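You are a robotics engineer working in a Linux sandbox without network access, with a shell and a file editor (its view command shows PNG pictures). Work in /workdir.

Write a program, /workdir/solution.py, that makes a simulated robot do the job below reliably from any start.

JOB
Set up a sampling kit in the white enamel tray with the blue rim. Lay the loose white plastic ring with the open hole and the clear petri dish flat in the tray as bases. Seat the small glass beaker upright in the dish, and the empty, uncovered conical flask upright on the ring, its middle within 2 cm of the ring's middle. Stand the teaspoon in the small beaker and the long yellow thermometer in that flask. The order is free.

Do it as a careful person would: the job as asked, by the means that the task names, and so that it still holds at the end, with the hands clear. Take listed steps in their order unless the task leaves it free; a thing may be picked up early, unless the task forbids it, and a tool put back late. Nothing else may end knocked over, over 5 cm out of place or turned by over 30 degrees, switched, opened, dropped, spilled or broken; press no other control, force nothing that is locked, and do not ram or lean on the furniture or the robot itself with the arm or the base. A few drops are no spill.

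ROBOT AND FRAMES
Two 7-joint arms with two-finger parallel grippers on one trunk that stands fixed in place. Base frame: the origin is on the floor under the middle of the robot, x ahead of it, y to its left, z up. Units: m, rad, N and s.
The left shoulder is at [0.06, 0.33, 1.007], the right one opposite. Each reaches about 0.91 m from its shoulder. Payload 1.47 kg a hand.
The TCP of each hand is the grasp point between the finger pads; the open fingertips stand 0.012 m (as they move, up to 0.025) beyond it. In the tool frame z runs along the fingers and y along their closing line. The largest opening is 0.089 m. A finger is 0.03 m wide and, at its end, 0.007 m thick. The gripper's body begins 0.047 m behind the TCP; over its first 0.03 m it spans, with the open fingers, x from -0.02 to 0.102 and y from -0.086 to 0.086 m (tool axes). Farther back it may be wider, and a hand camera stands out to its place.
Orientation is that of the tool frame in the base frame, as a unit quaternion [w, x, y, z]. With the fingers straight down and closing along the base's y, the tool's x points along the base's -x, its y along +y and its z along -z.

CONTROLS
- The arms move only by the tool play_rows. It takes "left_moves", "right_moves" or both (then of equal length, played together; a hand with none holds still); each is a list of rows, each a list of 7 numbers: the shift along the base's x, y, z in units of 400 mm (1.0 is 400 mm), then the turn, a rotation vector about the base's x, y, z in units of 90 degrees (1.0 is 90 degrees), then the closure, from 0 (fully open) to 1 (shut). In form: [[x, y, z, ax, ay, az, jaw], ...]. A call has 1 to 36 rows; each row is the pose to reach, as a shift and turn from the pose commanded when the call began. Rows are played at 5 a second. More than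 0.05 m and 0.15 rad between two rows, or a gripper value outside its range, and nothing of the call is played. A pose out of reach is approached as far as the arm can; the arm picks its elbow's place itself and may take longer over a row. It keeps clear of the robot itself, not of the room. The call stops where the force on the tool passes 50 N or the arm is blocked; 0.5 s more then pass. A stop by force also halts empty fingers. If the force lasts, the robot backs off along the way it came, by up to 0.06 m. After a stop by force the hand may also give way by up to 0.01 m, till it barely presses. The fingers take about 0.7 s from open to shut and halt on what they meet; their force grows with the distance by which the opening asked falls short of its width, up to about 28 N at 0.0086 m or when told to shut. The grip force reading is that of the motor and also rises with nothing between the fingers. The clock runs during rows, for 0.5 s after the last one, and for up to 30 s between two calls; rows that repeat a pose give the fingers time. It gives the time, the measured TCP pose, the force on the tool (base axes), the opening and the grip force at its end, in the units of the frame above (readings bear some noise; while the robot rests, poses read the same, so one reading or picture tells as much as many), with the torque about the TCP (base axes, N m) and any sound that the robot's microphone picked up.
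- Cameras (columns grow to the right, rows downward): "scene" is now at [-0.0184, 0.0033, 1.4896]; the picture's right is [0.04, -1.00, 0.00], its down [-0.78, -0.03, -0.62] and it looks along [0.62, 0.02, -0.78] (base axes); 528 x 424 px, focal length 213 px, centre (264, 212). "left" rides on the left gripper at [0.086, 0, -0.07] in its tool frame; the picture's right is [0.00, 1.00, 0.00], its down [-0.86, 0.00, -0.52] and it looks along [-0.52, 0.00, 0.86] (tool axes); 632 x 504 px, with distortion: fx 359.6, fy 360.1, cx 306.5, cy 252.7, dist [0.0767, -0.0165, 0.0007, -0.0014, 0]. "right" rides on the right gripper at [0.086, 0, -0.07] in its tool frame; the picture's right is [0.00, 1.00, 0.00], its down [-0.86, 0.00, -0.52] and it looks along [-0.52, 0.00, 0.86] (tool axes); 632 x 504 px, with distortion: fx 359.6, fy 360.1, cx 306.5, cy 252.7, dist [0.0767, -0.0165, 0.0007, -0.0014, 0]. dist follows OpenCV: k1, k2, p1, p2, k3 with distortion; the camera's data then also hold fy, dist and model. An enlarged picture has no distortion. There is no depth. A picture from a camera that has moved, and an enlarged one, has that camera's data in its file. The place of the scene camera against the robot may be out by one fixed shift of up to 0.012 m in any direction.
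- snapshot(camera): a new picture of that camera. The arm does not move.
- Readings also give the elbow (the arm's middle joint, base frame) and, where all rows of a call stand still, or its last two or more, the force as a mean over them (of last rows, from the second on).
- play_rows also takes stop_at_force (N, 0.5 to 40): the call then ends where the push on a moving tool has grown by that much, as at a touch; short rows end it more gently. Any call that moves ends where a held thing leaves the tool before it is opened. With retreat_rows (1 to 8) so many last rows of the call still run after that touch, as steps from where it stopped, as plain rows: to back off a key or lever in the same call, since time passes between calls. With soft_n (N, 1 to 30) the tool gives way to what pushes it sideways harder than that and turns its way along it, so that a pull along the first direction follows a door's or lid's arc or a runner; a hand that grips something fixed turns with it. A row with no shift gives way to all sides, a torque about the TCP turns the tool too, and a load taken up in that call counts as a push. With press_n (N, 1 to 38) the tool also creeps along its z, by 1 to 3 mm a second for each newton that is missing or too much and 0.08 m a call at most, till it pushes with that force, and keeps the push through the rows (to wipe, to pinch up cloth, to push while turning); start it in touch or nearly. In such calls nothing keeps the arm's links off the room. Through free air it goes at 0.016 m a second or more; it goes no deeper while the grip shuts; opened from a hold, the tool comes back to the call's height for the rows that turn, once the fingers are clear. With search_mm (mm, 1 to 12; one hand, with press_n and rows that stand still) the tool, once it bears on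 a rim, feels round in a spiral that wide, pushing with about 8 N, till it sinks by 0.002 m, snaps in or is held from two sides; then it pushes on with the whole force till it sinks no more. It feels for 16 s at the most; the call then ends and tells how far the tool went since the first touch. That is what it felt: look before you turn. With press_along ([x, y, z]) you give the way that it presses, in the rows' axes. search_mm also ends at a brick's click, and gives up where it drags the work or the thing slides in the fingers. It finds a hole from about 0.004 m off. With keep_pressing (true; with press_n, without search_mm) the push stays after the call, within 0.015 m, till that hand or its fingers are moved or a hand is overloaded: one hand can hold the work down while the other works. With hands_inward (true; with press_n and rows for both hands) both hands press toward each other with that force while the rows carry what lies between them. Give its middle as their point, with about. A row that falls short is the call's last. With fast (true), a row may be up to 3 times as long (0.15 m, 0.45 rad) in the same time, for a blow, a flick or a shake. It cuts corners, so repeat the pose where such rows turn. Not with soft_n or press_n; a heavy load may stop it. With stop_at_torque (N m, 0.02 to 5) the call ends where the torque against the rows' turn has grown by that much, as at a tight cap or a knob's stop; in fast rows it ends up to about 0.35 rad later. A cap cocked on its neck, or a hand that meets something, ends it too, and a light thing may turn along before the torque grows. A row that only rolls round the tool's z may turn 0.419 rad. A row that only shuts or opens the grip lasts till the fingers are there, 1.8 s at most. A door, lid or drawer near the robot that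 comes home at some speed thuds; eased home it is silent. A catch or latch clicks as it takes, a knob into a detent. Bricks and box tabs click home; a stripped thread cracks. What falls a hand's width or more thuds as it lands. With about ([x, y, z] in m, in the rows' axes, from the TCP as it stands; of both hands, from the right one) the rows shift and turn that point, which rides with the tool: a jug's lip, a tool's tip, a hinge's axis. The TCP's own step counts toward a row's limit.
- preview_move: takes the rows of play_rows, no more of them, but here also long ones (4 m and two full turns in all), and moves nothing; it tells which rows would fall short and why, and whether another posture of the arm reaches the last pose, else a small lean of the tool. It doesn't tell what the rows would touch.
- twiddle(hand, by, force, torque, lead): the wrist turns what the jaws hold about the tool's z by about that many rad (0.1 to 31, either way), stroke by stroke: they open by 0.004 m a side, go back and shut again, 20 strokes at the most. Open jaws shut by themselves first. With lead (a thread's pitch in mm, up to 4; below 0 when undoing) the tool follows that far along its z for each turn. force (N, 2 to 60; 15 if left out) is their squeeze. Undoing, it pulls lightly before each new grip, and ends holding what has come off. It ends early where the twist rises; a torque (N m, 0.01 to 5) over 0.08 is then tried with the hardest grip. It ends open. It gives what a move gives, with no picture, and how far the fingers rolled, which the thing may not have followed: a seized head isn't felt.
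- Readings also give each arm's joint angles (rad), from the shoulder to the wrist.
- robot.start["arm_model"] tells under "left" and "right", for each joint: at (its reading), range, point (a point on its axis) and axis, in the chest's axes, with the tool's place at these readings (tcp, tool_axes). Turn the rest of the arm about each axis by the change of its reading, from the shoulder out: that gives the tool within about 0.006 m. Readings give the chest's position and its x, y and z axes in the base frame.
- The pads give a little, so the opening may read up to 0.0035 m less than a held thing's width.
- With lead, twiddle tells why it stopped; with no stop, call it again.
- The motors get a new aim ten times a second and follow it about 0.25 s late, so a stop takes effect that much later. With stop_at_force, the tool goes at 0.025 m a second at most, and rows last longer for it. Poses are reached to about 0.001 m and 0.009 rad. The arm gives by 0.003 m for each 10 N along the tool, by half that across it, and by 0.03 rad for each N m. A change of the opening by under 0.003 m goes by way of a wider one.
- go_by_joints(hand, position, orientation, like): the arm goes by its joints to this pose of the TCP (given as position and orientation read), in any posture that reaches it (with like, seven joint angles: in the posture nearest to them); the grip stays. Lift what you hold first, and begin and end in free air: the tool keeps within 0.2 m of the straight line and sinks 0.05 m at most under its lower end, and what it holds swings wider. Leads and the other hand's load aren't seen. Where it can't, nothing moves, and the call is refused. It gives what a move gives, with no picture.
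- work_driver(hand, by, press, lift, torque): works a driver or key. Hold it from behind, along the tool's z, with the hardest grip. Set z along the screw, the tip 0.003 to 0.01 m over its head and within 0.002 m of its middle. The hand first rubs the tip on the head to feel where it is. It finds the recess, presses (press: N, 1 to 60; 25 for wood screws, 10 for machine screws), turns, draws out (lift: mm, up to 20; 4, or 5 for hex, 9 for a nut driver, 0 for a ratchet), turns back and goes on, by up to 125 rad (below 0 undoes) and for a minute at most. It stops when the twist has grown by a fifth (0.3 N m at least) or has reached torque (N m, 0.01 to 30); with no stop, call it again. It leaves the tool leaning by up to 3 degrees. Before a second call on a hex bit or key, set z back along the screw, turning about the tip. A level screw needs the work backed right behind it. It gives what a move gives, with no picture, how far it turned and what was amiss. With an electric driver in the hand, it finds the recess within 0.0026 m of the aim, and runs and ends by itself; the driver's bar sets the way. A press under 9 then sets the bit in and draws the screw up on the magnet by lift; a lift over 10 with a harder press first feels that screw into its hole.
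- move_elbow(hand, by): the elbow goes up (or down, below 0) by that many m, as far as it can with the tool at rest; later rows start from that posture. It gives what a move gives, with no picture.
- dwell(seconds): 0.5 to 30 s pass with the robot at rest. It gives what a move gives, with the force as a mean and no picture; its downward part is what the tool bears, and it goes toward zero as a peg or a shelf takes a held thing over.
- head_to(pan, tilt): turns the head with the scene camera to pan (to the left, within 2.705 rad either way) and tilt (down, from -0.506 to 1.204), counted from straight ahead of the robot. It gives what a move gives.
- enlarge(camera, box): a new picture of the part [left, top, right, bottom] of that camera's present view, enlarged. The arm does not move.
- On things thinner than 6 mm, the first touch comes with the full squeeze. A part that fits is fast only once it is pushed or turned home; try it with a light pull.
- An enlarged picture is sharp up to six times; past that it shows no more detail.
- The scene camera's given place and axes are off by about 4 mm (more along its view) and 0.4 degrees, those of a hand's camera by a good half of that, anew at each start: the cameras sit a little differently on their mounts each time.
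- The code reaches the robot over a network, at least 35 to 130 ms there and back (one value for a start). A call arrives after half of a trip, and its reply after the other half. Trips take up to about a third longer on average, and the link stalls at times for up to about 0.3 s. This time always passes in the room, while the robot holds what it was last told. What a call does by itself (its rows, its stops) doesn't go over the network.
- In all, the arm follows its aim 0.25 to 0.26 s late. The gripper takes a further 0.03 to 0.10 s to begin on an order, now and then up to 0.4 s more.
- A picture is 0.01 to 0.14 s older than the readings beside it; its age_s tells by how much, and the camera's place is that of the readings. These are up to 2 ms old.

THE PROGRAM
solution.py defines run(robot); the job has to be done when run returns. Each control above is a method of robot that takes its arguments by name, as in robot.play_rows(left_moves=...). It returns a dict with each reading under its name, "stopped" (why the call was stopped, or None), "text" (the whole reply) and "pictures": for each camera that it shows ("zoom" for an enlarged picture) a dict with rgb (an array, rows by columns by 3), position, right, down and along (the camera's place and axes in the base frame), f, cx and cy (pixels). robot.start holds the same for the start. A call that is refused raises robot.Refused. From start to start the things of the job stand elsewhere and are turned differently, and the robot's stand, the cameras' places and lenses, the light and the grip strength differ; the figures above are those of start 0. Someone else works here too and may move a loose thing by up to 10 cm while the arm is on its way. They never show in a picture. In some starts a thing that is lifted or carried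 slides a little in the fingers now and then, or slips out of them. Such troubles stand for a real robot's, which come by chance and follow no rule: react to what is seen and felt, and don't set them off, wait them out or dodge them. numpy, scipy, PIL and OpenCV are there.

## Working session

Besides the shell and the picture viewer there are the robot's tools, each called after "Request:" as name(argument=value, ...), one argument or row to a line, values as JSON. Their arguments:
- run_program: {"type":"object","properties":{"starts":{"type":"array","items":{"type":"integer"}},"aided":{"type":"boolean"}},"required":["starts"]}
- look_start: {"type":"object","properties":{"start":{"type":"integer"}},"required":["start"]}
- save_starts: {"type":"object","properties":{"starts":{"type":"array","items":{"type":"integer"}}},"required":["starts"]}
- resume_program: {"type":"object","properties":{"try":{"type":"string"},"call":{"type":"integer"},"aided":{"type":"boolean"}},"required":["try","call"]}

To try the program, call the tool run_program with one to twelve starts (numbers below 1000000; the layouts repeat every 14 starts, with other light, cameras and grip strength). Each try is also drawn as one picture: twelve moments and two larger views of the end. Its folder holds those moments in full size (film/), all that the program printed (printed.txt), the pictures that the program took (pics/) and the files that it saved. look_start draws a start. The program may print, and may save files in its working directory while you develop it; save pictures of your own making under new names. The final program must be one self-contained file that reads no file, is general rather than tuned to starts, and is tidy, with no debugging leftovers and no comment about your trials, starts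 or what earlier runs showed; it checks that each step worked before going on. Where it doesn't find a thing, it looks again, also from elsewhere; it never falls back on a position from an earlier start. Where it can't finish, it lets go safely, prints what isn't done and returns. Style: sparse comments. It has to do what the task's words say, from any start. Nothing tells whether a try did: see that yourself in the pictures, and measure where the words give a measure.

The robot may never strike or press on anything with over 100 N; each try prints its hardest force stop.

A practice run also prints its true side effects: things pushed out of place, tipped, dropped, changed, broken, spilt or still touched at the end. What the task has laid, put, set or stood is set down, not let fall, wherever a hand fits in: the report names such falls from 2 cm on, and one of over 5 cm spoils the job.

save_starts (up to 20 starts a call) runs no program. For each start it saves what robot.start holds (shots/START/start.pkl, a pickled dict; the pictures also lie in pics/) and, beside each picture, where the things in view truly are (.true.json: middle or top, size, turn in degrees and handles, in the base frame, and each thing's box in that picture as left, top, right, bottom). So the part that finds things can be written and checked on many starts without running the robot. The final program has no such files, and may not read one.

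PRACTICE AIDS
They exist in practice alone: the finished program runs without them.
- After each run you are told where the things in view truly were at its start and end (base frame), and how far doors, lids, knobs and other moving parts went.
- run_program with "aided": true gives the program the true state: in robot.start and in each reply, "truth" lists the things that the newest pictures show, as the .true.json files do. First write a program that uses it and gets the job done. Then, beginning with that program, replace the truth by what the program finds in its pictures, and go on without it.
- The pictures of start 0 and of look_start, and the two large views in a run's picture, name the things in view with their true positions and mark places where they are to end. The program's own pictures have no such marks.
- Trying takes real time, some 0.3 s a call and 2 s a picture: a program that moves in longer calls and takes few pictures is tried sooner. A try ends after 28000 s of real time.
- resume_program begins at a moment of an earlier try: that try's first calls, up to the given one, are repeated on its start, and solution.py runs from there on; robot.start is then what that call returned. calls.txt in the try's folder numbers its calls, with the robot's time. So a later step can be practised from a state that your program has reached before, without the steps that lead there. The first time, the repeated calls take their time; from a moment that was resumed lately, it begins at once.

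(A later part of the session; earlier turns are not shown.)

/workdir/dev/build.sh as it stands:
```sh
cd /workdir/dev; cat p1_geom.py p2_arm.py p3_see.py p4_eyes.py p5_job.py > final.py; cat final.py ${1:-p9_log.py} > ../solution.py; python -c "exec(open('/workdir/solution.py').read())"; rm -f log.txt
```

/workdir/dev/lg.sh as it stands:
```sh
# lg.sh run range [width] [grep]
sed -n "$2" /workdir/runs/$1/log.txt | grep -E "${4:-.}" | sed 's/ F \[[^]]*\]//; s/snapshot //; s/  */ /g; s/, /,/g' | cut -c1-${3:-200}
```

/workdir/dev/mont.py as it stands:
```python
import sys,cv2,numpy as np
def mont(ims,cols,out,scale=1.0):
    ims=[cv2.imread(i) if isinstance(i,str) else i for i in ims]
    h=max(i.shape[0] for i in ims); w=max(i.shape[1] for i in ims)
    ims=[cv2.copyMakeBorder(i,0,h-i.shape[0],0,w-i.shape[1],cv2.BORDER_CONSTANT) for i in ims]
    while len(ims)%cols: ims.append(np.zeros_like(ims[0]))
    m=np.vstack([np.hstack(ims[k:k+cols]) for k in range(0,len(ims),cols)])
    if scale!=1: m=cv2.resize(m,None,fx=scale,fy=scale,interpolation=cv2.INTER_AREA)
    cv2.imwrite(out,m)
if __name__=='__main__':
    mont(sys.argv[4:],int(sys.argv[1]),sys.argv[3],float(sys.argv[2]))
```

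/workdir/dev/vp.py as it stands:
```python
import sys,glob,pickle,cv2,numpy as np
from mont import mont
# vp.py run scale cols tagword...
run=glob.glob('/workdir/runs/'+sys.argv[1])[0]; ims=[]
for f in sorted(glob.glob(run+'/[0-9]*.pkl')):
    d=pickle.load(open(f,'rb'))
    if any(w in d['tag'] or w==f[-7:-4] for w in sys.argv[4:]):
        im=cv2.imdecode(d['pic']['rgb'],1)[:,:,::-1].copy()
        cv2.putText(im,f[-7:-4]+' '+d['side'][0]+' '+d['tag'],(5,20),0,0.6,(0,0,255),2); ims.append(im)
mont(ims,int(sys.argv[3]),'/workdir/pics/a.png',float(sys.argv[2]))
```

```bash
cd /workdir/dev; sh lg.sh 020_start28 '1,$p' 190 'TROUBLE|plan|lower|askew|left the|thud|spoon|\[.(teaspoon|thermometer)' | head -64
```

```text
 find spoon 0.57 [0.543 0.195 0.859] lean 92 err [1,1,-2] 1.5s
 settle spoon True stayed 0.00 err [1,1,-2] 0.0s
 plan dish left yaw -15 tilt 0 n 1 1.1s
 lower dish True yaw -15 above 0.0025 3.4s
 plan beaker left yaw -90 tilt 60 n 1 2.8s
 lower beaker True yaw -75 above 0.0026 11.4s
 plan spoon NONE 0.0s
 plan spoon laid left yaw -69 tilt 0 n 1 1.8s
67 316.0 left ready spoon | 
 find spoon 0.64 [0.542 0.194 0.859] lean 92 err [0,0,-2] 0.4s
 settle spoon True stayed 0.62 err [0,0,-2] 0.0s
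70 320.7 left at spoon | 
 still_there spoon True stayed 0.46 err [0,0,-2] 0.2s
73 326.0 l 5 [0.5443,0.1895,0.9339] open 0.0 ['teaspoon [0.555,0.178,0.861] y104 t17 z0.85']
TROUBLE the spoon has slipped out
 find spoon 0.44 [0.555 0.178 0.859] lean 92 err [0,0,-2] 1.7s
 askew spoon 0.46 [0.556 0.178 0.856] lean 94 err [1,0,-5] 12.1s
 settle spoon True stayed 0.10 err [0,0,-2] 0.2s
 plan spoon left yaw -76 tilt 21 n 1 0.6s
90 379.2 left ready spoon | 
 find spoon 0.67 [0.556 0.173 0.859] lean 92 err [1,-5,-2] 0.6s
 settle spoon True stayed 0.66 err [1,-5,-2] 0.1s
93 384.0 left at spoon | 
 still_there spoon True stayed 0.40 err [1,-5,-2] 0.2s
95 388.0 l 3 [0.5633,0.145,0.8828] open 0.0083 ['teaspoon [0.555,0.178,0.861] y105 t16 z0.85']
96 389.5 l 5 [0.5624,0.1454,0.937] open 0.0083 ['teaspoon [0.555,0.178,0.915] y105 t16 z0.904']
97 396.2 l 29 [0.485,0.348,1.0773] open 0.0083 ['teaspoon [0.492,0.336,1.04] y127 t79 z0.969']
98 396.2 left align spoon 0.121 | 
99 396.2 enlarge scene align spoon 0.121 | 
 in_hand spoon 0.37 [0.49 0.334 1.038] lean 13 err [-2,-2,-2] 1.4s
100 399.6 l 2 [0.4874,0.3496,1.0832] open 0.0083 ['teaspoon [0.494,0.338,1.045] y128 t78 z0.974']
101 403.4 l 16 sf [0.4796,0.3622,1.0234] open 0.0083 ['teaspoon [0.486,0.351,0.985] y129 t78 z0.915']
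102 403.4 left align spoon 0.060 | 
103 403.4 enlarge scene align spoon 0.060 | 
 in_hand spoon 0.39 [0.486 0.349 0.985] lean 14 err [0,-1,0] 1.5s
104 406.8 l 2 [0.4793,0.3626,1.0232] open 0.0083 ['teaspoon [0.484,0.351,0.985] y137 t78 z0.914']
105 409.6 l 11 sf [0.4743,0.3708,0.9826] open 0.0083 ['teaspoon [0.48,0.359,0.944] y137 t78 z0.873']
106 409.6 left align spoon 0.018 | 
107 409.6 enlarge scene align spoon 0.018 | 
 in_hand spoon 0.31 [0.477 0.355 0.948] lean 15 err [-3,-4,4] 1.3s
108 413.3 l 4 [0.474,0.3712,0.9793] open 0.0083 ['teaspoon [0.482,0.36,0.941] y116 t77 z0.871']
109 413.3 left align spoon 0.018 | 
110 413.3 enlarge scene align spoon 0.018 | 
 in_hand spoon 0.33 [0.482 0.359 0.941] lean 14 err [0,-1,0] 1.4s
111 417.4 l 5 [0.4739,0.3717,0.9817] open 0.0083 ['teaspoon [0.479,0.36,0.943] y138 t78 z0.872']
112 417.4 left align spoon 0.018 | 
113 417.4 enlarge scene align spoon 0.018 | 
 in_hand spoon 0.35 [0.479 0.36 0.939] lean 14 err [0,1,-4] 1.4s
114 420.6 l 1 [0.4741,0.3711,0.9873] open 0.0083 ['teaspoon [0.478,0.359,0.949] y141 t78 z0.878']
115 425.4 l 36 sf [0.471,0.375,0.9693] open 0.0001 STOP row 21 (left hand): touch ['teaspoon [0.472,0.355,0.926] y149 t85 z0.857']
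 lower spoon True yaw -60 above -0.0005 11.9s
118 430.4 left put spoon | 
119 430.4 enlarge scene put spoon | 
 in_vessel spoon 0.30 [0.477 0.353 0.927] lean 23 err [5,-2,1] 4.4s
 plan ring left yaw -45 tilt 0 n 1 3.1s
 lower ring True yaw -45 above 0.0016 3.4s
 plan flask right yaw 0 tilt 60 n 1 2.8s
 lower flask True yaw -15 above 0.0003 9.5s
 plan thermometer left yaw -90 tilt 0 n 1 1.1s
177 551.2 l 5 [0.5906,0.2109,0.9338] open 0.0107 ['thermometer [0.591,0.263,0.901] y-90 t13 z0.861']
178 557.5 l 27 [0.4667,0.1806,1.2436] open 0.0107 ['thermometer [0.467,0.152,1.189] y93 t99 z1.04']
 lower thermometer False yaw -90 above 0.1751 2.2s
181 560.5 l 1 [0.4671,0.1804,1.2479] open 0.0107 ['thermometer [0.467,0.152,1.193] y93 t99 z1.044']
182 562.4 l 6 [0.4687,0.1779,1.2439] open 0.0107 ['thermometer [0.473,0.162,1.184] y-71 t87 z1.034']
```

```bash
cd /workdir/dev; grep -E "^(6[6-9]|7[0-5]) " ../runs/020_start28/log.txt | sed 's/  */ /g' | cut -c1-200; python vp.py 020_start28 0.8 2 067 070
```

```text
66 316.0 l 14 [0.5456, 0.1925, 0.9663] F [1.1, 0.2, 1.0] open 0.0297 
67 316.0 snapshot left ready spoon | 
68 317.3 l 1 [0.5453, 0.1887, 0.952] F [-0.3, -0.5, 0.5] open 0.0297 
69 320.7 l 14 sf [0.5439, 0.1888, 0.883] F [0.2, 0.3, 0.9] open 0.0297 
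70 320.7 snapshot left at spoon | 
71 322.9 l 15 sf [0.5441, 0.1887, 0.8791] F [-0.1, -0.1, 1.1] open 0.0297 STOP row 7 (left hand): touch 
72 324.4 l 3 [0.5441, 0.1886, 0.8794] F [0.0, -0.2, 1.6] open 0.0071 
73 326.0 l 5 [0.5443, 0.1895, 0.9339] F [-0.2, -0.5, -0.9] open 0.0 ['teaspoon [0.555, 0.178, 0.861] y104 t17 z0.85']
74 327.5 l 3 [0.5448, 0.1891, 0.934] F [0.5, 0.2, 0.5] open 0.0301 
75 330.1 l 10 [0.5425, 0.1892, 1.0143] F [0.8, -0.8, -0.4] open 0.0301 
```

View /workdir/pics/a.png

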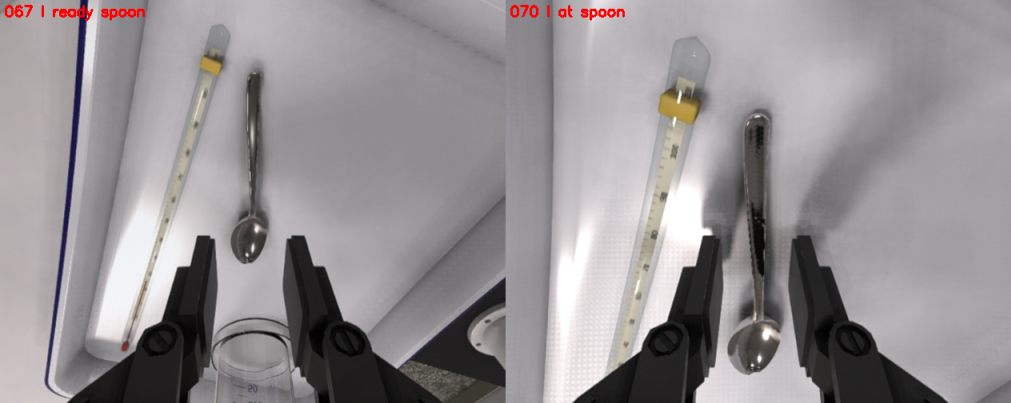

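```bash
cd /workdir/dev; sh build.sh
```

```text
(no output)
```

Request:
run_program(
  starts=[53,54,55,56,57,58,59,60,61,62,63,64],
  aided=true,
)

```text
start 53: the program ran to its end; ended at 479 s after 207 calls; force stops 0; side effects: none; picture: runs/021_start53/film.png
truly, at the start (base frame, m): bath ring middle [0.404, -0.06, 0.856], turned 180.0 degrees; enamel tray top [0.465, 0.215, 0.853], turned 180.0 degrees; petri dish middle [0.564, -0.06, 0.857], turned 180.0 degrees; small beaker middle [0.458, -0.206, 0.898], turned 131.0 degrees; conical flask middle [0.634, -0.186, 0.922], turned 169.0 degrees; teaspoon middle [0.412, 0.095, 0.861], turned 180.0 degrees; lab thermometer middle [0.554, 0.22, 0.859], turned -90.0 degrees; paper cover middle [0.524, -0.475, 1.009], turned -157.0 degrees; paper cover middle [0.404, -0.554, 1.013], turned -177.0 degrees
truly, at the end (base frame, m): bath ring middle [0.434, 0.137, 0.86], turned -165.0 degrees; enamel tray top [0.465, 0.215, 0.853], turned 180.0 degrees; petri dish middle [0.433, 0.327, 0.861], turned -135.0 degrees; small beaker middle [0.435, 0.328, 0.906], turned 131.0 degrees; conical flask middle [0.434, 0.141, 0.939], turned -86.0 degrees; teaspoon middle [0.438, 0.319, 0.922], turned 109.0 degrees; lab thermometer middle [0.438, 0.131, 1.02], turned -83.0 degrees; paper cover middle [0.404, -0.554, 1.013], turned -177.0 degrees; paper cover middle [0.524, -0.475, 1.009], turned -157.0 degrees; paper cover middle [0.521, -0.605, 1.009], turned -156.0 degrees; large wort flask middle [0.404, -0.554, 0.938], turned -177.0 degrees; paper cover middle [0.522, -0.72, 1.01], turned -177.0 degrees; large water flask middle [0.524, -0.475, 0.938], turned -157.0 degrees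; paper cover middle [0.627, -0.475, 0.98], turned -177.0 degrees; large water flask middle [0.521, -0.605, 0.938], turned -156.0 degrees; small water flask middle [0.627, -0.475, 0.921], turned -177.0 degrees
truly, parts that move: eyewash dust cap turns from 0 (shut) to 110 (open) degrees: -0 at the start, -0 to -0 on the way, -0 at the end; eyewash lever turns from 0 (shut) to 16 (open) degrees: 0 at the start, 0 to 0 on the way, 0 at the end; tools drawer slides from 0 (shut) to 360 (open) mm: 0 at the start, 0 to 0 on the way, 0 at the end; first bench drawer slides from 0 (shut) to 360 (open) mm: 68 at the start, 68 to 68 on the way, 68 at the end
Looking again: no arm can bring the spoon to its place
Looking again: no arm can bring the spoon to its place
calls 207 cpu 161

start 54: the program ran to its end; ended at 399 s after 184 calls; force stops 0; side effects: none; picture: runs/021_start54/film.png
truly, at the start (base frame, m): bath ring middle [0.44, -0.011, 0.856], turned 180.0 degrees; enamel tray top [0.501, 0.264, 0.853], turned 180.0 degrees; petri dish middle [0.6, 0.011, 0.857], turned 177.0 degrees; small beaker middle [0.526, -0.249, 0.898], turned -137.0 degrees; conical flask middle [0.671, -0.13, 0.922], turned 154.0 degrees; teaspoon middle [0.448, 0.144, 0.861], turned 180.0 degrees; lab thermometer middle [0.59, 0.269, 0.859], turned -90.0 degrees; enamel tray middle [0.501, 0.264, 0.868], turned 180.0 degrees; eyewash dust cap middle [0.757, -0.155, 1.102], turned to -0.0 degrees (shut 0.0, open 110.0); eyewash lever middle [0.738, -0.124, 1.002], turned to 0.0 degrees (shut 0.0, open 16.0); paper cover middle [0.524, -0.525, 1.009], turned -157.0 degrees
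truly, at the end (base frame, m): bath ring middle [0.465, 0.183, 0.86], turned 179.0 degrees; enamel tray top [0.501, 0.264, 0.853], turned 180.0 degrees; petri dish middle [0.466, 0.374, 0.861], turned 134.0 degrees; small beaker middle [0.466, 0.374, 0.906], turned -122.0 degrees; conical flask middle [0.466, 0.185, 0.939], turned -161.0 degrees; teaspoon middle [0.479, 0.355, 0.929], turned 122.0 degrees; lab thermometer middle [0.467, 0.174, 1.02], turned -89.0 degrees; paper cover middle [0.404, -0.604, 1.013], turned -177.0 degrees; paper cover middle [0.524, -0.525, 1.009], turned -157.0 degrees; paper cover middle [0.521, -0.655, 1.009], turned -156.0 degrees; large wort flask middle [0.404, -0.604, 0.938], turned -177.0 degrees; large water flask middle [0.524, -0.525, 0.938], turned -157.0 degrees; paper cover middle [0.627, -0.525, 0.98], turned -177.0 degrees; paper cover middle [0.522, -0.77, 1.01], turned -177.0 degrees; large water flask middle [0.521, -0.655, 0.938], turned -156.0 degrees; small water flask middle [0.627, -0.525, 0.921], turned -177.0 degrees
truly, parts that move: eyewash dust cap turns from 0 (shut) to 110 (open) degrees: -0 at the start, -0 to -0 on the way, -0 at the end; eyewash lever turns from 0 (shut) to 16 (open) degrees: 0 at the start, 0 to 0 on the way, 0 at the end; right tap knob turns from 0 (shut) to 120 (open) degrees: 0 at the start, 0 to 0 on the way, 0 at the end; tools drawer slides from 0 (shut) to 360 (open) mm: 0 at the start, 0 to 0 on the way, 0 at the end; first bench drawer slides from 0 (shut) to 360 (open) mm: 68 at the start, 68 to 68 on the way, 68 at the end; gooseneck tap knob turns from 0 (shut) to 120 (open) degrees: 0 at the start, 0 to 0 on the way, 0 at the end
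calls 184 cpu 118

start 55: the program ran to its end; ended at 500 s after 211 calls; force stops 0; side effects: none; picture: runs/021_start55/film.png
truly, at the start (base frame, m): bath ring middle [0.49, -0.035, 0.856], turned 180.0 degrees; enamel tray top [0.551, 0.24, 0.853], turned 180.0 degrees; petri dish middle [0.537, -0.187, 0.857], turned 78.0 degrees; small beaker middle [0.419, -0.217, 0.898], turned -51.0 degrees; conical flask middle [0.723, -0.173, 0.922], turned -166.0 degrees; teaspoon middle [0.498, 0.12, 0.861], turned 180.0 degrees; lab thermometer middle [0.64, 0.245, 0.859], turned -90.0 degrees; paper cover middle [0.574, -0.475, 1.009], turned -157.0 degrees; paper cover middle [0.454, -0.554, 1.013], turned -177.0 degrees; enamel tray middle [0.551, 0.24, 0.868], turned 180.0 degrees
truly, at the end (base frame, m): bath ring middle [0.517, 0.161, 0.86], turned -150.0 degrees; enamel tray top [0.551, 0.24, 0.853], turned 180.0 degrees; petri dish middle [0.517, 0.352, 0.861], turned 31.0 degrees; small beaker middle [0.519, 0.353, 0.906], turned -21.0 degrees; conical flask middle [0.518, 0.162, 0.939], turned -62.0 degrees; teaspoon middle [0.526, 0.332, 0.928], turned 118.0 degrees; lab thermometer middle [0.522, 0.152, 1.02], turned -68.0 degrees; paper cover middle [0.454, -0.554, 1.013], turned -177.0 degrees; paper cover middle [0.574, -0.475, 1.009], turned -157.0 degrees; paper cover middle [0.571, -0.605, 1.009], turned -156.0 degrees; large wort flask middle [0.454, -0.554, 0.938], turned -177.0 degrees; paper cover middle [0.572, -0.72, 1.01], turned -177.0 degrees; large water flask middle [0.574, -0.475, 0.938], turned -157.0 degrees; large water flask middle [0.571, -0.605, 0.938], turned -156.0 degrees; paper cover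 middle [0.677, -0.475, 0.98], turned -177.0 degrees; large wort flask middle [0.572, -0.72, 0.938], turned -177.0 degrees
truly, parts that move: eyewash dust cap turns from 0 (shut) to 110 (open) degrees: -0 at the start, -0 to -0 on the way, -0 at the end; eyewash lever turns from 0 (shut) to 16 (open) degrees: 0 at the start, 0 to 0 on the way, 0 at the end; tools drawer slides from 0 (shut) to 360 (open) mm: 0 at the start, 0 to 0 on the way, 0 at the end; first bench drawer slides from 0 (shut) to 360 (open) mm: 68 at the start, 68 to 68 on the way, 68 at the end
calls 211 cpu 182

start 56: the program ran to its end; ended at 399 s after 183 calls; force stops 0; side effects: none; picture: runs/021_start56/film.png
truly, at the start (base frame, m): bath ring middle [0.44, -0.015, 0.856], turned 180.0 degrees; enamel tray top [0.501, 0.26, 0.853], turned 180.0 degrees; petri dish middle [0.575, -0.007, 0.857], turned -166.0 degrees; small beaker middle [0.444, -0.201, 0.898], turned 83.0 degrees; conical flask middle [0.688, -0.168, 0.922], turned -115.0 degrees; teaspoon middle [0.448, 0.14, 0.861], turned 180.0 degrees; lab thermometer middle [0.59, 0.265, 0.859], turned -90.0 degrees; eyewash dust cap middle [0.757, -0.155, 1.102], turned to -0.0 degrees (shut 0.0, open 110.0); paper cover middle [0.524, -0.525, 1.009], turned -157.0 degrees
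truly, at the end (base frame, m): bath ring middle [0.467, 0.182, 0.86], turned -177.0 degrees; enamel tray top [0.501, 0.26, 0.853], turned 180.0 degrees; petri dish middle [0.47, 0.37, 0.861], turned -166.0 degrees; small beaker middle [0.471, 0.373, 0.906], turned 98.0 degrees; conical flask middle [0.467, 0.183, 0.939], turned -54.0 degrees; teaspoon middle [0.476, 0.365, 0.922], turned 125.0 degrees; lab thermometer middle [0.468, 0.172, 1.018], turned -91.0 degrees; paper cover middle [0.404, -0.604, 1.013], turned -177.0 degrees; paper cover middle [0.524, -0.525, 1.009], turned -157.0 degrees; paper cover middle [0.521, -0.655, 1.009], turned -156.0 degrees; large wort flask middle [0.404, -0.604, 0.938], turned -177.0 degrees; large water flask middle [0.524, -0.525, 0.938], turned -157.0 degrees; paper cover middle [0.627, -0.525, 0.98], turned -177.0 degrees; paper cover middle [0.522, -0.77, 1.01], turned -177.0 degrees; large water flask middle [0.521, -0.655, 0.938], turned -156.0 degrees; small water flask middle [0.627, -0.525, 0.921], turned -177.0 degrees
truly, parts that move: eyewash dust cap turns from 0 (shut) to 110 (open) degrees: -0 at the start, -0 to -0 on the way, -0 at the end; eyewash lever turns from 0 (shut) to 16 (open) degrees: 0 at the start, 0 to 0 on the way, 0 at the end; soap pump slides from 0 (shut) to 13 (open) mm: -0 at the start, -0 to -0 on the way, -0 at the end; right tap knob turns from 0 (shut) to 120 (open) degrees: 0 at the start, 0 to 0 on the way, 0 at the end; tools drawer slides from 0 (shut) to 360 (open) mm: 0 at the start, 0 to 0 on the way, 0 at the end; first bench drawer slides from 0 (shut) to 360 (open) mm: 68 at the start, 68 to 68 on the way, 68 at the end; gooseneck tap knob turns from 0 (shut) to 120 (open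) degrees: 0 at the start, 0 to 0 on the way, 0 at the end
calls 183 cpu 126

start 57: the program ran to its end; ended at 403 s after 193 calls; force stops 0; side effects: none; picture: runs/021_start57/film.png
truly, at the start (base frame, m): bath ring middle [0.429, -0.065, 0.856], turned 177.0 degrees; enamel tray top [0.551, 0.315, 0.853], turned 180.0 degrees; petri dish middle [0.584, -0.184, 0.857], turned 76.0 degrees; small beaker middle [0.414, -0.233, 0.898], turned 179.0 degrees; conical flask middle [0.705, -0.233, 0.922], turned -164.0 degrees; teaspoon middle [0.498, 0.195, 0.861], turned 180.0 degrees; lab thermometer middle [0.64, 0.32, 0.859], turned -90.0 degrees; enamel tray middle [0.551, 0.315, 0.868], turned 180.0 degrees
truly, at the end (base frame, m): bath ring middle [0.517, 0.235, 0.86], turned 176.0 degrees; enamel tray top [0.551, 0.315, 0.853], turned 180.0 degrees; petri dish middle [0.516, 0.425, 0.861], turned 16.0 degrees; small beaker middle [0.517, 0.426, 0.906], turned -156.0 degrees; conical flask middle [0.519, 0.236, 0.939], turned -55.0 degrees; teaspoon middle [0.532, 0.41, 0.929], turned 121.0 degrees; lab thermometer middle [0.523, 0.226, 1.02], turned -60.0 degrees; paper cover middle [0.454, -0.604, 1.013], turned -177.0 degrees; paper cover middle [0.574, -0.525, 1.009], turned -157.0 degrees; paper cover middle [0.571, -0.655, 1.009], turned -156.0 degrees; large wort flask middle [0.454, -0.604, 0.938], turned -177.0 degrees; large water flask middle [0.574, -0.525, 0.938], turned -157.0 degrees; paper cover middle [0.677, -0.525, 0.98], turned -177.0 degrees; paper cover middle [0.572, -0.77, 1.01], turned -177.0 degrees; large water flask middle [0.571, -0.655, 0.938], turned -156.0 degrees; enamel tray middle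 [0.551, 0.315, 0.868], turned 180.0 degrees
truly, parts that move: eyewash dust cap turns from 0 (shut) to 110 (open) degrees: -0 at the start, -0 to -0 on the way, -0 at the end; eyewash lever turns from 0 (shut) to 16 (open) degrees: 0 at the start, 0 to 0 on the way, 0 at the end; first bench drawer slides from 0 (shut) to 360 (open) mm: 68 at the start, 68 to 68 on the way, 68 at the end; tools drawer slides from 0 (shut) to 360 (open) mm: 0 at the start, 0 to 0 on the way, 0 at the end; gooseneck tap knob turns from 0 (shut) to 120 (open) degrees: 0 at the start, 0 to 0 on the way, 0 at the end; right tap knob turns from 0 (shut) to 120 (open) degrees: 0 at the start, 0 to 0 on the way, 0 at the end
calls 193 cpu 120

start 58: the program ran to its end; ended at 393 s after 179 calls; force stops 0; side effects: none; picture: runs/021_start58/film.png
truly, at the start (base frame, m): bath ring middle [0.44, -0.071, 0.856], turned 180.0 degrees; enamel tray top [0.501, 0.204, 0.853], turned 180.0 degrees; petri dish middle [0.583, -0.062, 0.857], turned -82.0 degrees; small beaker middle [0.535, -0.244, 0.898], turned 97.0 degrees; conical flask middle [0.653, -0.221, 0.922], turned 107.0 degrees; teaspoon middle [0.448, 0.084, 0.861], turned 180.0 degrees; lab thermometer middle [0.59, 0.209, 0.859], turned -90.0 degrees; paper cover middle [0.524, -0.525, 1.009], turned -157.0 degrees; paper cover middle [0.404, -0.604, 1.013], turned -177.0 degrees; eyewash dust cap middle [0.757, -0.155, 1.102], turned to -0.0 degrees (shut 0.0, open 110.0)
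truly, at the end (base frame, m): bath ring middle [0.466, 0.123, 0.86], turned -167.0 degrees; enamel tray top [0.501, 0.204, 0.853], turned 180.0 degrees; petri dish middle [0.466, 0.315, 0.861], turned -80.0 degrees; small beaker middle [0.468, 0.315, 0.906], turned 98.0 degrees; conical flask middle [0.467, 0.125, 0.939], turned -148.0 degrees; lab thermometer middle [0.468, 0.114, 1.02], turned -88.0 degrees; paper cover middle [0.404, -0.604, 1.013], turned -177.0 degrees; paper cover middle [0.524, -0.525, 1.009], turned -157.0 degrees; paper cover middle [0.521, -0.655, 1.009], turned -156.0 degrees; large wort flask middle [0.404, -0.604, 0.938], turned -177.0 degrees; large water flask middle [0.524, -0.525, 0.938], turned -157.0 degrees; paper cover middle [0.627, -0.525, 0.98], turned -177.0 degrees; paper cover middle [0.522, -0.77, 1.01], turned -177.0 degrees; large water flask middle [0.521, -0.655, 0.938], turned -156.0 degrees; small water flask middle [0.627, -0.525, 0.921], turned -177.0 degrees; large wort flask middle [0.522, -0.77, 0.938], turned -177.0 degrees
truly, parts that move: eyewash dust cap turns from 0 (shut) to 110 (open) degrees: -0 at the start, -0 to -0 on the way, -0 at the end; eyewash lever turns from 0 (shut) to 16 (open) degrees: 0 at the start, 0 to 0 on the way, 0 at the end; soap pump slides from 0 (shut) to 13 (open) mm: -0 at the start, -0 to -0 on the way, -0 at the end; tools drawer slides from 0 (shut) to 360 (open) mm: 0 at the start, 0 to 0 on the way, 0 at the end
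calls 179 cpu 115

start 59: the program ran to its end; ended at 423 s after 193 calls; force stops 0; side effects: none; picture: runs/021_start59/film.png
truly, at the start (base frame, m): bath ring middle [0.56, -0.168, 0.856], turned 85.0 degrees; enamel tray top [0.551, 0.3, 0.853], turned 180.0 degrees; petri dish middle [0.642, 0.025, 0.857], turned -67.0 degrees; small beaker middle [0.417, -0.256, 0.898], turned -104.0 degrees; conical flask middle [0.745, -0.205, 0.922], turned 108.0 degrees; teaspoon middle [0.498, 0.18, 0.861], turned 180.0 degrees; lab thermometer middle [0.64, 0.305, 0.859], turned -90.0 degrees
truly, at the end (base frame, m): bath ring middle [0.515, 0.218, 0.86], turned 37.0 degrees; enamel tray top [0.551, 0.3, 0.853], turned 180.0 degrees; petri dish middle [0.514, 0.408, 0.861], turned -68.0 degrees; small beaker middle [0.513, 0.409, 0.906], turned -78.0 degrees; conical flask middle [0.515, 0.221, 0.939], turned -146.0 degrees; teaspoon middle [0.523, 0.389, 0.929], turned 125.0 degrees; lab thermometer middle [0.517, 0.21, 1.02], turned -74.0 degrees; paper cover middle [0.454, -0.604, 1.013], turned -177.0 degrees; paper cover middle [0.574, -0.525, 1.009], turned -157.0 degrees; paper cover middle [0.571, -0.655, 1.009], turned -156.0 degrees; large wort flask middle [0.454, -0.604, 0.938], turned -177.0 degrees; large water flask middle [0.574, -0.525, 0.938], turned -157.0 degrees; paper cover middle [0.572, -0.77, 1.01], turned -177.0 degrees; large water flask middle [0.571, -0.655, 0.938], turned -156.0 degrees; small water flask middle [0.677, -0.525, 0.921], turned -177.0 degrees; enamel tray middle [0.551, 0.3, 0.868], turned 180.0 degrees
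truly, parts that move: eyewash dust cap turns from 0 (shut) to 110 (open) degrees: -0 at the start, -0 to -0 on the way, -0 at the end; eyewash lever turns from 0 (shut) to 16 (open) degrees: 0 at the start, 0 to 0 on the way, 0 at the end; right tap knob turns from 0 (shut) to 120 (open) degrees: 0 at the start, 0 to 0 on the way, 0 at the end; tools drawer slides from 0 (shut) to 360 (open) mm: 0 at the start, 0 to 0 on the way, 0 at the end; first bench drawer slides from 0 (shut) to 360 (open) mm: 68 at the start, 68 to 68 on the way, 68 at the end; gooseneck tap knob turns from 0 (shut) to 120 (open) degrees: 0 at the start, 0 to 0 on the way, 0 at the end
Looking again: the tray is not to be seen
calls 193 cpu 125

start 60: the program ran to its end; ended at 431 s after 194 calls; force stops 0; side effects: none; picture: runs/021_start60/film.png
truly, at the start (base frame, m): bath ring middle [0.408, -0.11, 0.856], turned 180.0 degrees; enamel tray top [0.469, 0.165, 0.853], turned 180.0 degrees; petri dish middle [0.554, -0.115, 0.857], turned -164.0 degrees; small beaker middle [0.385, -0.255, 0.898], turned -136.0 degrees; conical flask middle [0.598, -0.256, 0.922], turned -70.0 degrees; teaspoon middle [0.416, 0.045, 0.861], turned 180.0 degrees; lab thermometer middle [0.558, 0.17, 0.859], turned -90.0 degrees; enamel tray middle [0.469, 0.165, 0.868], turned 180.0 degrees; paper cover middle [0.524, -0.525, 1.009], turned -157.0 degrees; large beaker middle [0.718, 0.013, 0.95], turned -168.0 degrees; eyewash dust cap middle [0.757, -0.155, 1.102], turned to -0.0 degrees (shut 0.0, open 110.0)
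truly, at the end (base frame, m): bath ring middle [0.433, 0.085, 0.86], turned -166.0 degrees; enamel tray top [0.469, 0.165, 0.853], turned 180.0 degrees; petri dish middle [0.434, 0.276, 0.861], turned -165.0 degrees; small beaker middle [0.436, 0.277, 0.906], turned -139.0 degrees; conical flask middle [0.432, 0.088, 0.939], turned 35.0 degrees; teaspoon middle [0.443, 0.256, 0.929], turned 101.0 degrees; lab thermometer middle [0.433, 0.077, 1.014], turned -80.0 degrees; paper cover middle [0.404, -0.604, 1.013], turned -177.0 degrees; paper cover middle [0.524, -0.525, 1.009], turned -157.0 degrees; paper cover middle [0.521, -0.655, 1.009], turned -156.0 degrees; large wort flask middle [0.404, -0.604, 0.938], turned -177.0 degrees; large water flask middle [0.524, -0.525, 0.938], turned -157.0 degrees; paper cover middle [0.627, -0.525, 0.98], turned -177.0 degrees; paper cover middle [0.522, -0.77, 1.01], turned -177.0 degrees; large water flask middle [0.521, -0.655, 0.938], turned -156.0 degrees; small water flask middle [0.627, -0.525, 0.921], turned -177.0 degrees
truly, parts that move: eyewash dust cap turns from 0 (shut) to 110 (open) degrees: -0 at the start, -0 to -0 on the way, -0 at the end; eyewash lever turns from 0 (shut) to 16 (open) degrees: 0 at the start, 0 to 0 on the way, 0 at the end; tools drawer slides from 0 (shut) to 360 (open) mm: 0 at the start, 0 to 0 on the way, 0 at the end; first bench drawer slides from 0 (shut) to 360 (open) mm: 68 at the start, 68 to 68 on the way, 68 at the end; right tap knob turns from 0 (shut) to 120 (open) degrees: 0 at the start, 0 to 0 on the way, 0 at the end
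calls 194 cpu 154

start 61: the program ran to its end; ended at 388 s after 180 calls; force stops 0; side effects: none; picture: runs/021_start61/film.png
truly, at the start (base frame, m): bath ring middle [0.451, -0.06, 0.856], turned 180.0 degrees; enamel tray top [0.512, 0.215, 0.853], turned 180.0 degrees; petri dish middle [0.611, -0.06, 0.857], turned 180.0 degrees; small beaker middle [0.509, -0.218, 0.898], turned -56.0 degrees; conical flask middle [0.695, -0.178, 0.922], turned -102.0 degrees; teaspoon middle [0.459, 0.095, 0.861], turned 180.0 degrees; lab thermometer middle [0.601, 0.22, 0.859], turned -90.0 degrees
truly, at the end (base frame, m): bath ring middle [0.476, 0.135, 0.86], turned -120.0 degrees; enamel tray top [0.512, 0.215, 0.853], turned 180.0 degrees; petri dish middle [0.477, 0.324, 0.861], turned -146.0 degrees; small beaker middle [0.476, 0.323, 0.906], turned -41.0 degrees; conical flask middle [0.476, 0.137, 0.939], turned -12.0 degrees; teaspoon middle [0.48, 0.315, 0.922], turned 105.0 degrees; lab thermometer middle [0.474, 0.127, 1.014], turned -93.0 degrees; paper cover middle [0.454, -0.554, 1.013], turned -177.0 degrees; paper cover middle [0.574, -0.475, 1.009], turned -157.0 degrees; paper cover middle [0.571, -0.605, 1.009], turned -156.0 degrees; large wort flask middle [0.454, -0.554, 0.938], turned -177.0 degrees; paper cover middle [0.572, -0.72, 1.01], turned -177.0 degrees; large water flask middle [0.574, -0.475, 0.938], turned -157.0 degrees; large water flask middle [0.571, -0.605, 0.938], turned -156.0 degrees; paper cover middle [0.677, -0.475, 0.98], turned -177.0 degrees; large wort flask middle [0.572, -0.72, 0.938], turned -177.0 degrees
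truly, parts that move: eyewash dust cap turns from 0 (shut) to 110 (open) degrees: -0 at the start, -0 to -0 on the way, -0 at the end; eyewash lever turns from 0 (shut) to 16 (open) degrees: 0 at the start, 0 to 0 on the way, 0 at the end; tools drawer slides from 0 (shut) to 360 (open) mm: 0 at the start, 0 to 0 on the way, 0 at the end; first bench drawer slides from 0 (shut) to 360 (open) mm: 68 at the start, 68 to 68 on the way, 68 at the end
calls 180 cpu 120

start 62: the program ran to its end; ended at 396 s after 191 calls; force stops 0; side effects: none; picture: runs/021_start62/film.png
truly, at the start (base frame, m): bath ring middle [0.44, 0.046, 0.856], turned 180.0 degrees; enamel tray top [0.501, 0.321, 0.853], turned 180.0 degrees; petri dish middle [0.672, 0.004, 0.857], turned -13.0 degrees; small beaker middle [0.443, -0.164, 0.898], turned 71.0 degrees; conical flask middle [0.64, -0.157, 0.922], turned -74.0 degrees; teaspoon middle [0.448, 0.201, 0.861], turned 180.0 degrees; lab thermometer middle [0.59, 0.326, 0.859], turned -90.0 degrees
truly, at the end (base frame, m): bath ring middle [0.467, 0.242, 0.86], turned -179.0 degrees; enamel tray top [0.501, 0.321, 0.853], turned 180.0 degrees; petri dish middle [0.468, 0.433, 0.861], turned 18.0 degrees; small beaker middle [0.469, 0.435, 0.906], turned 105.0 degrees; conical flask middle [0.47, 0.242, 0.939], turned 16.0 degrees; teaspoon middle [0.482, 0.416, 0.929], turned 139.0 degrees; lab thermometer middle [0.474, 0.231, 1.02], turned -75.0 degrees; paper cover middle [0.404, -0.504, 1.013], turned -177.0 degrees; paper cover middle [0.521, -0.555, 1.009], turned -156.0 degrees; paper cover middle [0.524, -0.425, 1.009], turned -157.0 degrees; paper cover middle [0.522, -0.67,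 1.01], turned -177.0 degrees; large wort flask middle [0.404, -0.504, 0.938], turned -177.0 degrees; large water flask middle [0.521, -0.555, 0.938], turned -156.0 degrees; large water flask middle [0.524, -0.425, 0.938], turned -157.0 degrees; paper cover middle [0.627, -0.425, 0.98], turned -177.0 degrees; large wort flask middle [0.522, -0.67, 0.938], turned -177.0 degrees
truly, parts that move: eyewash dust cap turns from 0 (shut) to 110 (open) degrees: -0 at the start, -0 to -0 on the way, -0 at the end; eyewash lever turns from 0 (shut) to 16 (open) degrees: 0 at the start, 0 to 0 on the way, 0 at the end; soap pump slides from 0 (shut) to 13 (open) mm: -0 at the start, -0 to -0 on the way, -0 at the end; right tap knob turns from 0 (shut) to 120 (open) degrees: 0 at the start, 0 to 0 on the way, 0 at the end; tools drawer slides from 0 (shut) to 360 (open) mm: 0 at the start, 0 to 0 on the way, 0 at the end; first bench drawer slides from 0 (shut) to 360 (open) mm: 68 at the start, 68 to 68 on the way, 68 at the end
calls 191 cpu 119

start 63: the program ran to its end; ended at 387 s after 178 calls; force stops 0; side effects: none; picture: runs/021_start63/film.png
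truly, at the start (base frame, m): bath ring middle [0.44, -0.061, 0.856], turned 180.0 degrees; enamel tray top [0.501, 0.214, 0.853], turned 180.0 degrees; petri dish middle [0.6, -0.061, 0.857], turned 180.0 degrees; small beaker middle [0.525, -0.214, 0.898], turned 178.0 degrees; conical flask middle [0.643, -0.235, 0.922], turned 83.0 degrees; teaspoon middle [0.448, 0.094, 0.861], turned 180.0 degrees; lab thermometer middle [0.59, 0.219, 0.859], turned -90.0 degrees; enamel tray middle [0.501, 0.214, 0.868], turned 180.0 degrees
truly, at the end (base frame, m): bath ring middle [0.467, 0.133, 0.86], turned -160.0 degrees; enamel tray top [0.501, 0.214, 0.853], turned 180.0 degrees; petri dish middle [0.467, 0.326, 0.861], turned 180.0 degrees; small beaker middle [0.468, 0.326, 0.906], turned -173.0 degrees; conical flask middle [0.47, 0.133, 0.939], turned -172.0 degrees; teaspoon middle [0.469, 0.316, 0.923], turned 122.0 degrees; lab thermometer middle [0.471, 0.122, 1.02], turned -77.0 degrees; paper cover middle [0.404, -0.604, 1.013], turned -177.0 degrees; paper cover middle [0.524, -0.525, 1.009], turned -157.0 degrees; paper cover middle [0.521, -0.655, 1.009], turned -156.0 degrees; large wort flask middle [0.404, -0.604, 0.938], turned -177.0 degrees; large water flask middle [0.524, -0.525, 0.938], turned -157.0 degrees; paper cover middle [0.627, -0.525, 0.98], turned -177.0 degrees; paper cover middle [0.522, -0.77, 1.01], turned -177.0 degrees; large water flask middle [0.521, -0.655, 0.938], turned -156.0 degrees; small water flask middle [0.627, -0.525, 0.921], turned -177.0 degrees
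truly, parts that move: eyewash dust cap turns from 0 (shut) to 110 (open) degrees: -0 at the start, -0 to -0 on the way, -0 at the end; eyewash lever turns from 0 (shut) to 16 (open) degrees: 0 at the start, 0 to 0 on the way, 0 at the end; soap pump slides from 0 (shut) to 13 (open) mm: -0 at the start, -0 to -0 on the way, -0 at the end; tools drawer slides from 0 (shut) to 360 (open) mm: 0 at the start, 0 to 0 on the way, 0 at the end; first bench drawer slides from 0 (shut) to 360 (open) mm: 68 at the start, 68 to 68 on the way, 68 at the end; right tap knob turns from 0 (shut) to 120 (open) degrees: 0 at the start, 0 to 0 on the way, 0 at the end
calls 178 cpu 113

start 64: the program ran to its end; ended at 559 s after 198 calls; force stops 0; side effects: cupboard flask tipped; cupboard flask was dropped, not set down; picture: runs/021_start64/film.png
truly, at the start (base frame, m): bath ring middle [0.411, -0.01, 0.856], turned 180.0 degrees; enamel tray top [0.472, 0.265, 0.853], turned 180.0 degrees; petri dish middle [0.54, 0.002, 0.857], turned -1.0 degrees; small beaker middle [0.54, -0.16, 0.898], turned -132.0 degrees; conical flask middle [0.691, -0.126, 0.922], turned -26.0 degrees; teaspoon middle [0.419, 0.145, 0.861], turned 180.0 degrees; lab thermometer middle [0.561, 0.27, 0.859], turned -90.0 degrees; paper cover middle [0.524, -0.425, 1.009], turned -157.0 degrees; paper cover middle [0.404, -0.504, 1.013], turned -177.0 degrees; eyewash dust cap middle [0.757, -0.055, 1.102], turned to -0.0 degrees (shut 0.0, open 110.0); large water flask middle [0.524, -0.425, 0.938], turned -157.0 degrees
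truly, at the end (base frame, m): bath ring middle [0.435, 0.185, 0.86], turned -121.0 degrees; enamel tray top [0.472, 0.265, 0.853], turned -180.0 degrees; petri dish middle [0.436, 0.374, 0.861], turned -2.0 degrees; small beaker middle [0.436, 0.375, 0.906], turned -117.0 degrees; conical flask middle [0.565, 0.049, 0.903], turned -36.0 degrees; teaspoon middle [0.44, 0.367, 0.923], turned 131.0 degrees; lab thermometer middle [0.561, 0.27, 0.86], turned -90.0 degrees; paper cover middle [0.404, -0.504, 1.013], turned -177.0 degrees; paper cover middle [0.521, -0.555, 1.009], turned -156.0 degrees; paper cover middle [0.524, -0.425, 1.009], turned -157.0 degrees; paper cover middle [0.522, -0.67, 1.01], turned -177.0 degrees; large wort flask middle [0.404, -0.504, 0.938], turned -177.0 degrees; large water flask middle [0.521, -0.555, 0.938], turned -156.0 degrees; large water flask middle [0.524, -0.425, 0.938], turned -157.0 degrees; paper cover middle [0.627, -0.425, 0.98], turned -177.0 degrees; large wort flask middle [0.522, -0.67, 0.938], turned -177.0 degrees
truly, parts that move: eyewash dust cap turns from 0 (shut) to 110 (open) degrees: -0 at the start, -0 to -0 on the way, -0 at the end; eyewash lever turns from 0 (shut) to 16 (open) degrees: 0 at the start, 0 to 0 on the way, 0 at the end; first bench drawer slides from 0 (shut) to 360 (open) mm: 68 at the start, 68 to 68 on the way, 68 at the end; tools drawer slides from 0 (shut) to 360 (open) mm: 0 at the start, 0 to 0 on the way, 0 at the end; gooseneck tap knob turns from 0 (shut) to 120 (open) degrees: 0 at the start, 0 to 0 on the way, 0 at the end; right tap knob turns from 0 (shut) to 120 (open) degrees: 0 at the start, 0 to 0 on the way, 0 at the end
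Looking again: a thing slipped out of the right hand
Looking again: no arm can bring the flask to its place
Looking again: no arm can bring the flask to its place
Looking again: no arm can bring the flask to its place
Not done: flask, thermometer
calls 198 cpu 562
```

```bash
cd /workdir/dev; ls; wc -l p*.py final.py; ls ../runs | tail -30; cat lg.sh
```

```text
base.py
build.sh
build_true.sh
e1.py
e2.py
e3.py
e4.py
e5.py
e6.py
e7.py
ed.py
final.py
geo.py
kin.py
lg.sh
lib.py
mont.py
o1.txt
o2.txt
p1_geom.py
p2_arm.py
p3_old.py
p3_see.py
p4_eyes.py
p4_true.py
p4_v14.py
p4_v15.py
p5_job.py
p5_old.py
p5_v14.py
p5_v15.py
p5_v16.py
p9_exp.py
p9_log.py
p9_res.py
pk.py
t1.py
t10.py
t11.py
t12.py
t13.py
t14.py
t15.py
t16.py
t17.py
t18.py
t19.py
t2.py
t20.py
t21.py
t22.py
t23.py
t24.py
t25.py
t26.py
t27.py
t28.py
t29.py
t3.py
t30.py
t31.py
t32.py
t33.py
t34.py
t35.py
t36.py
t37.py
t38.py
t39.py
t4.py
t40.py
t41.py
t42.py
t43.py
t44.py
t45.py
t46.py
t47.py
t48.py
t49.py
t5.py
t50.py
t51.py
t52.py
t6.py
t7.py
t8.py
t9.py
v1.py
vp.py
   255 p1_geom.py
   239 p2_arm.py
   349 p3_old.py
   401 p3_see.py
   267 p4_eyes.py
    40 p4_true.py
   182 p4_v14.py
   240 p4_v15.py
   470 p5_job.py
   297 p5_old.py
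   396 p5_v14.py
   446 p5_v15.py
   455 p5_v16.py
    40 p9_exp.py
    73 p9_log.py
    80 p9_res.py
     9 pk.py
  1632 final.py
  5871 total
015_start46
015_start47
015_start48
016_start30
016_start41
017_start28
017_start34
017_start42
017_start9
018_start28
018_start33
018_start42
018_start9
019_start49
019_start50
019_start51
019_start52
020_start28
021_start53
021_start54
021_start55
021_start56
021_start57
021_start58
021_start59
021_start60
021_start61
021_start62
021_start63
021_start64
# lg.sh run range [width] [grep]
sed -n "$2" /workdir/runs/$1/log.txt | grep -E "${4:-.}" | sed 's/ F \[[^]]*\]//; s/snapshot //; s/  */ /g; s/, /,/g' | cut -c1-${3:-200}
```

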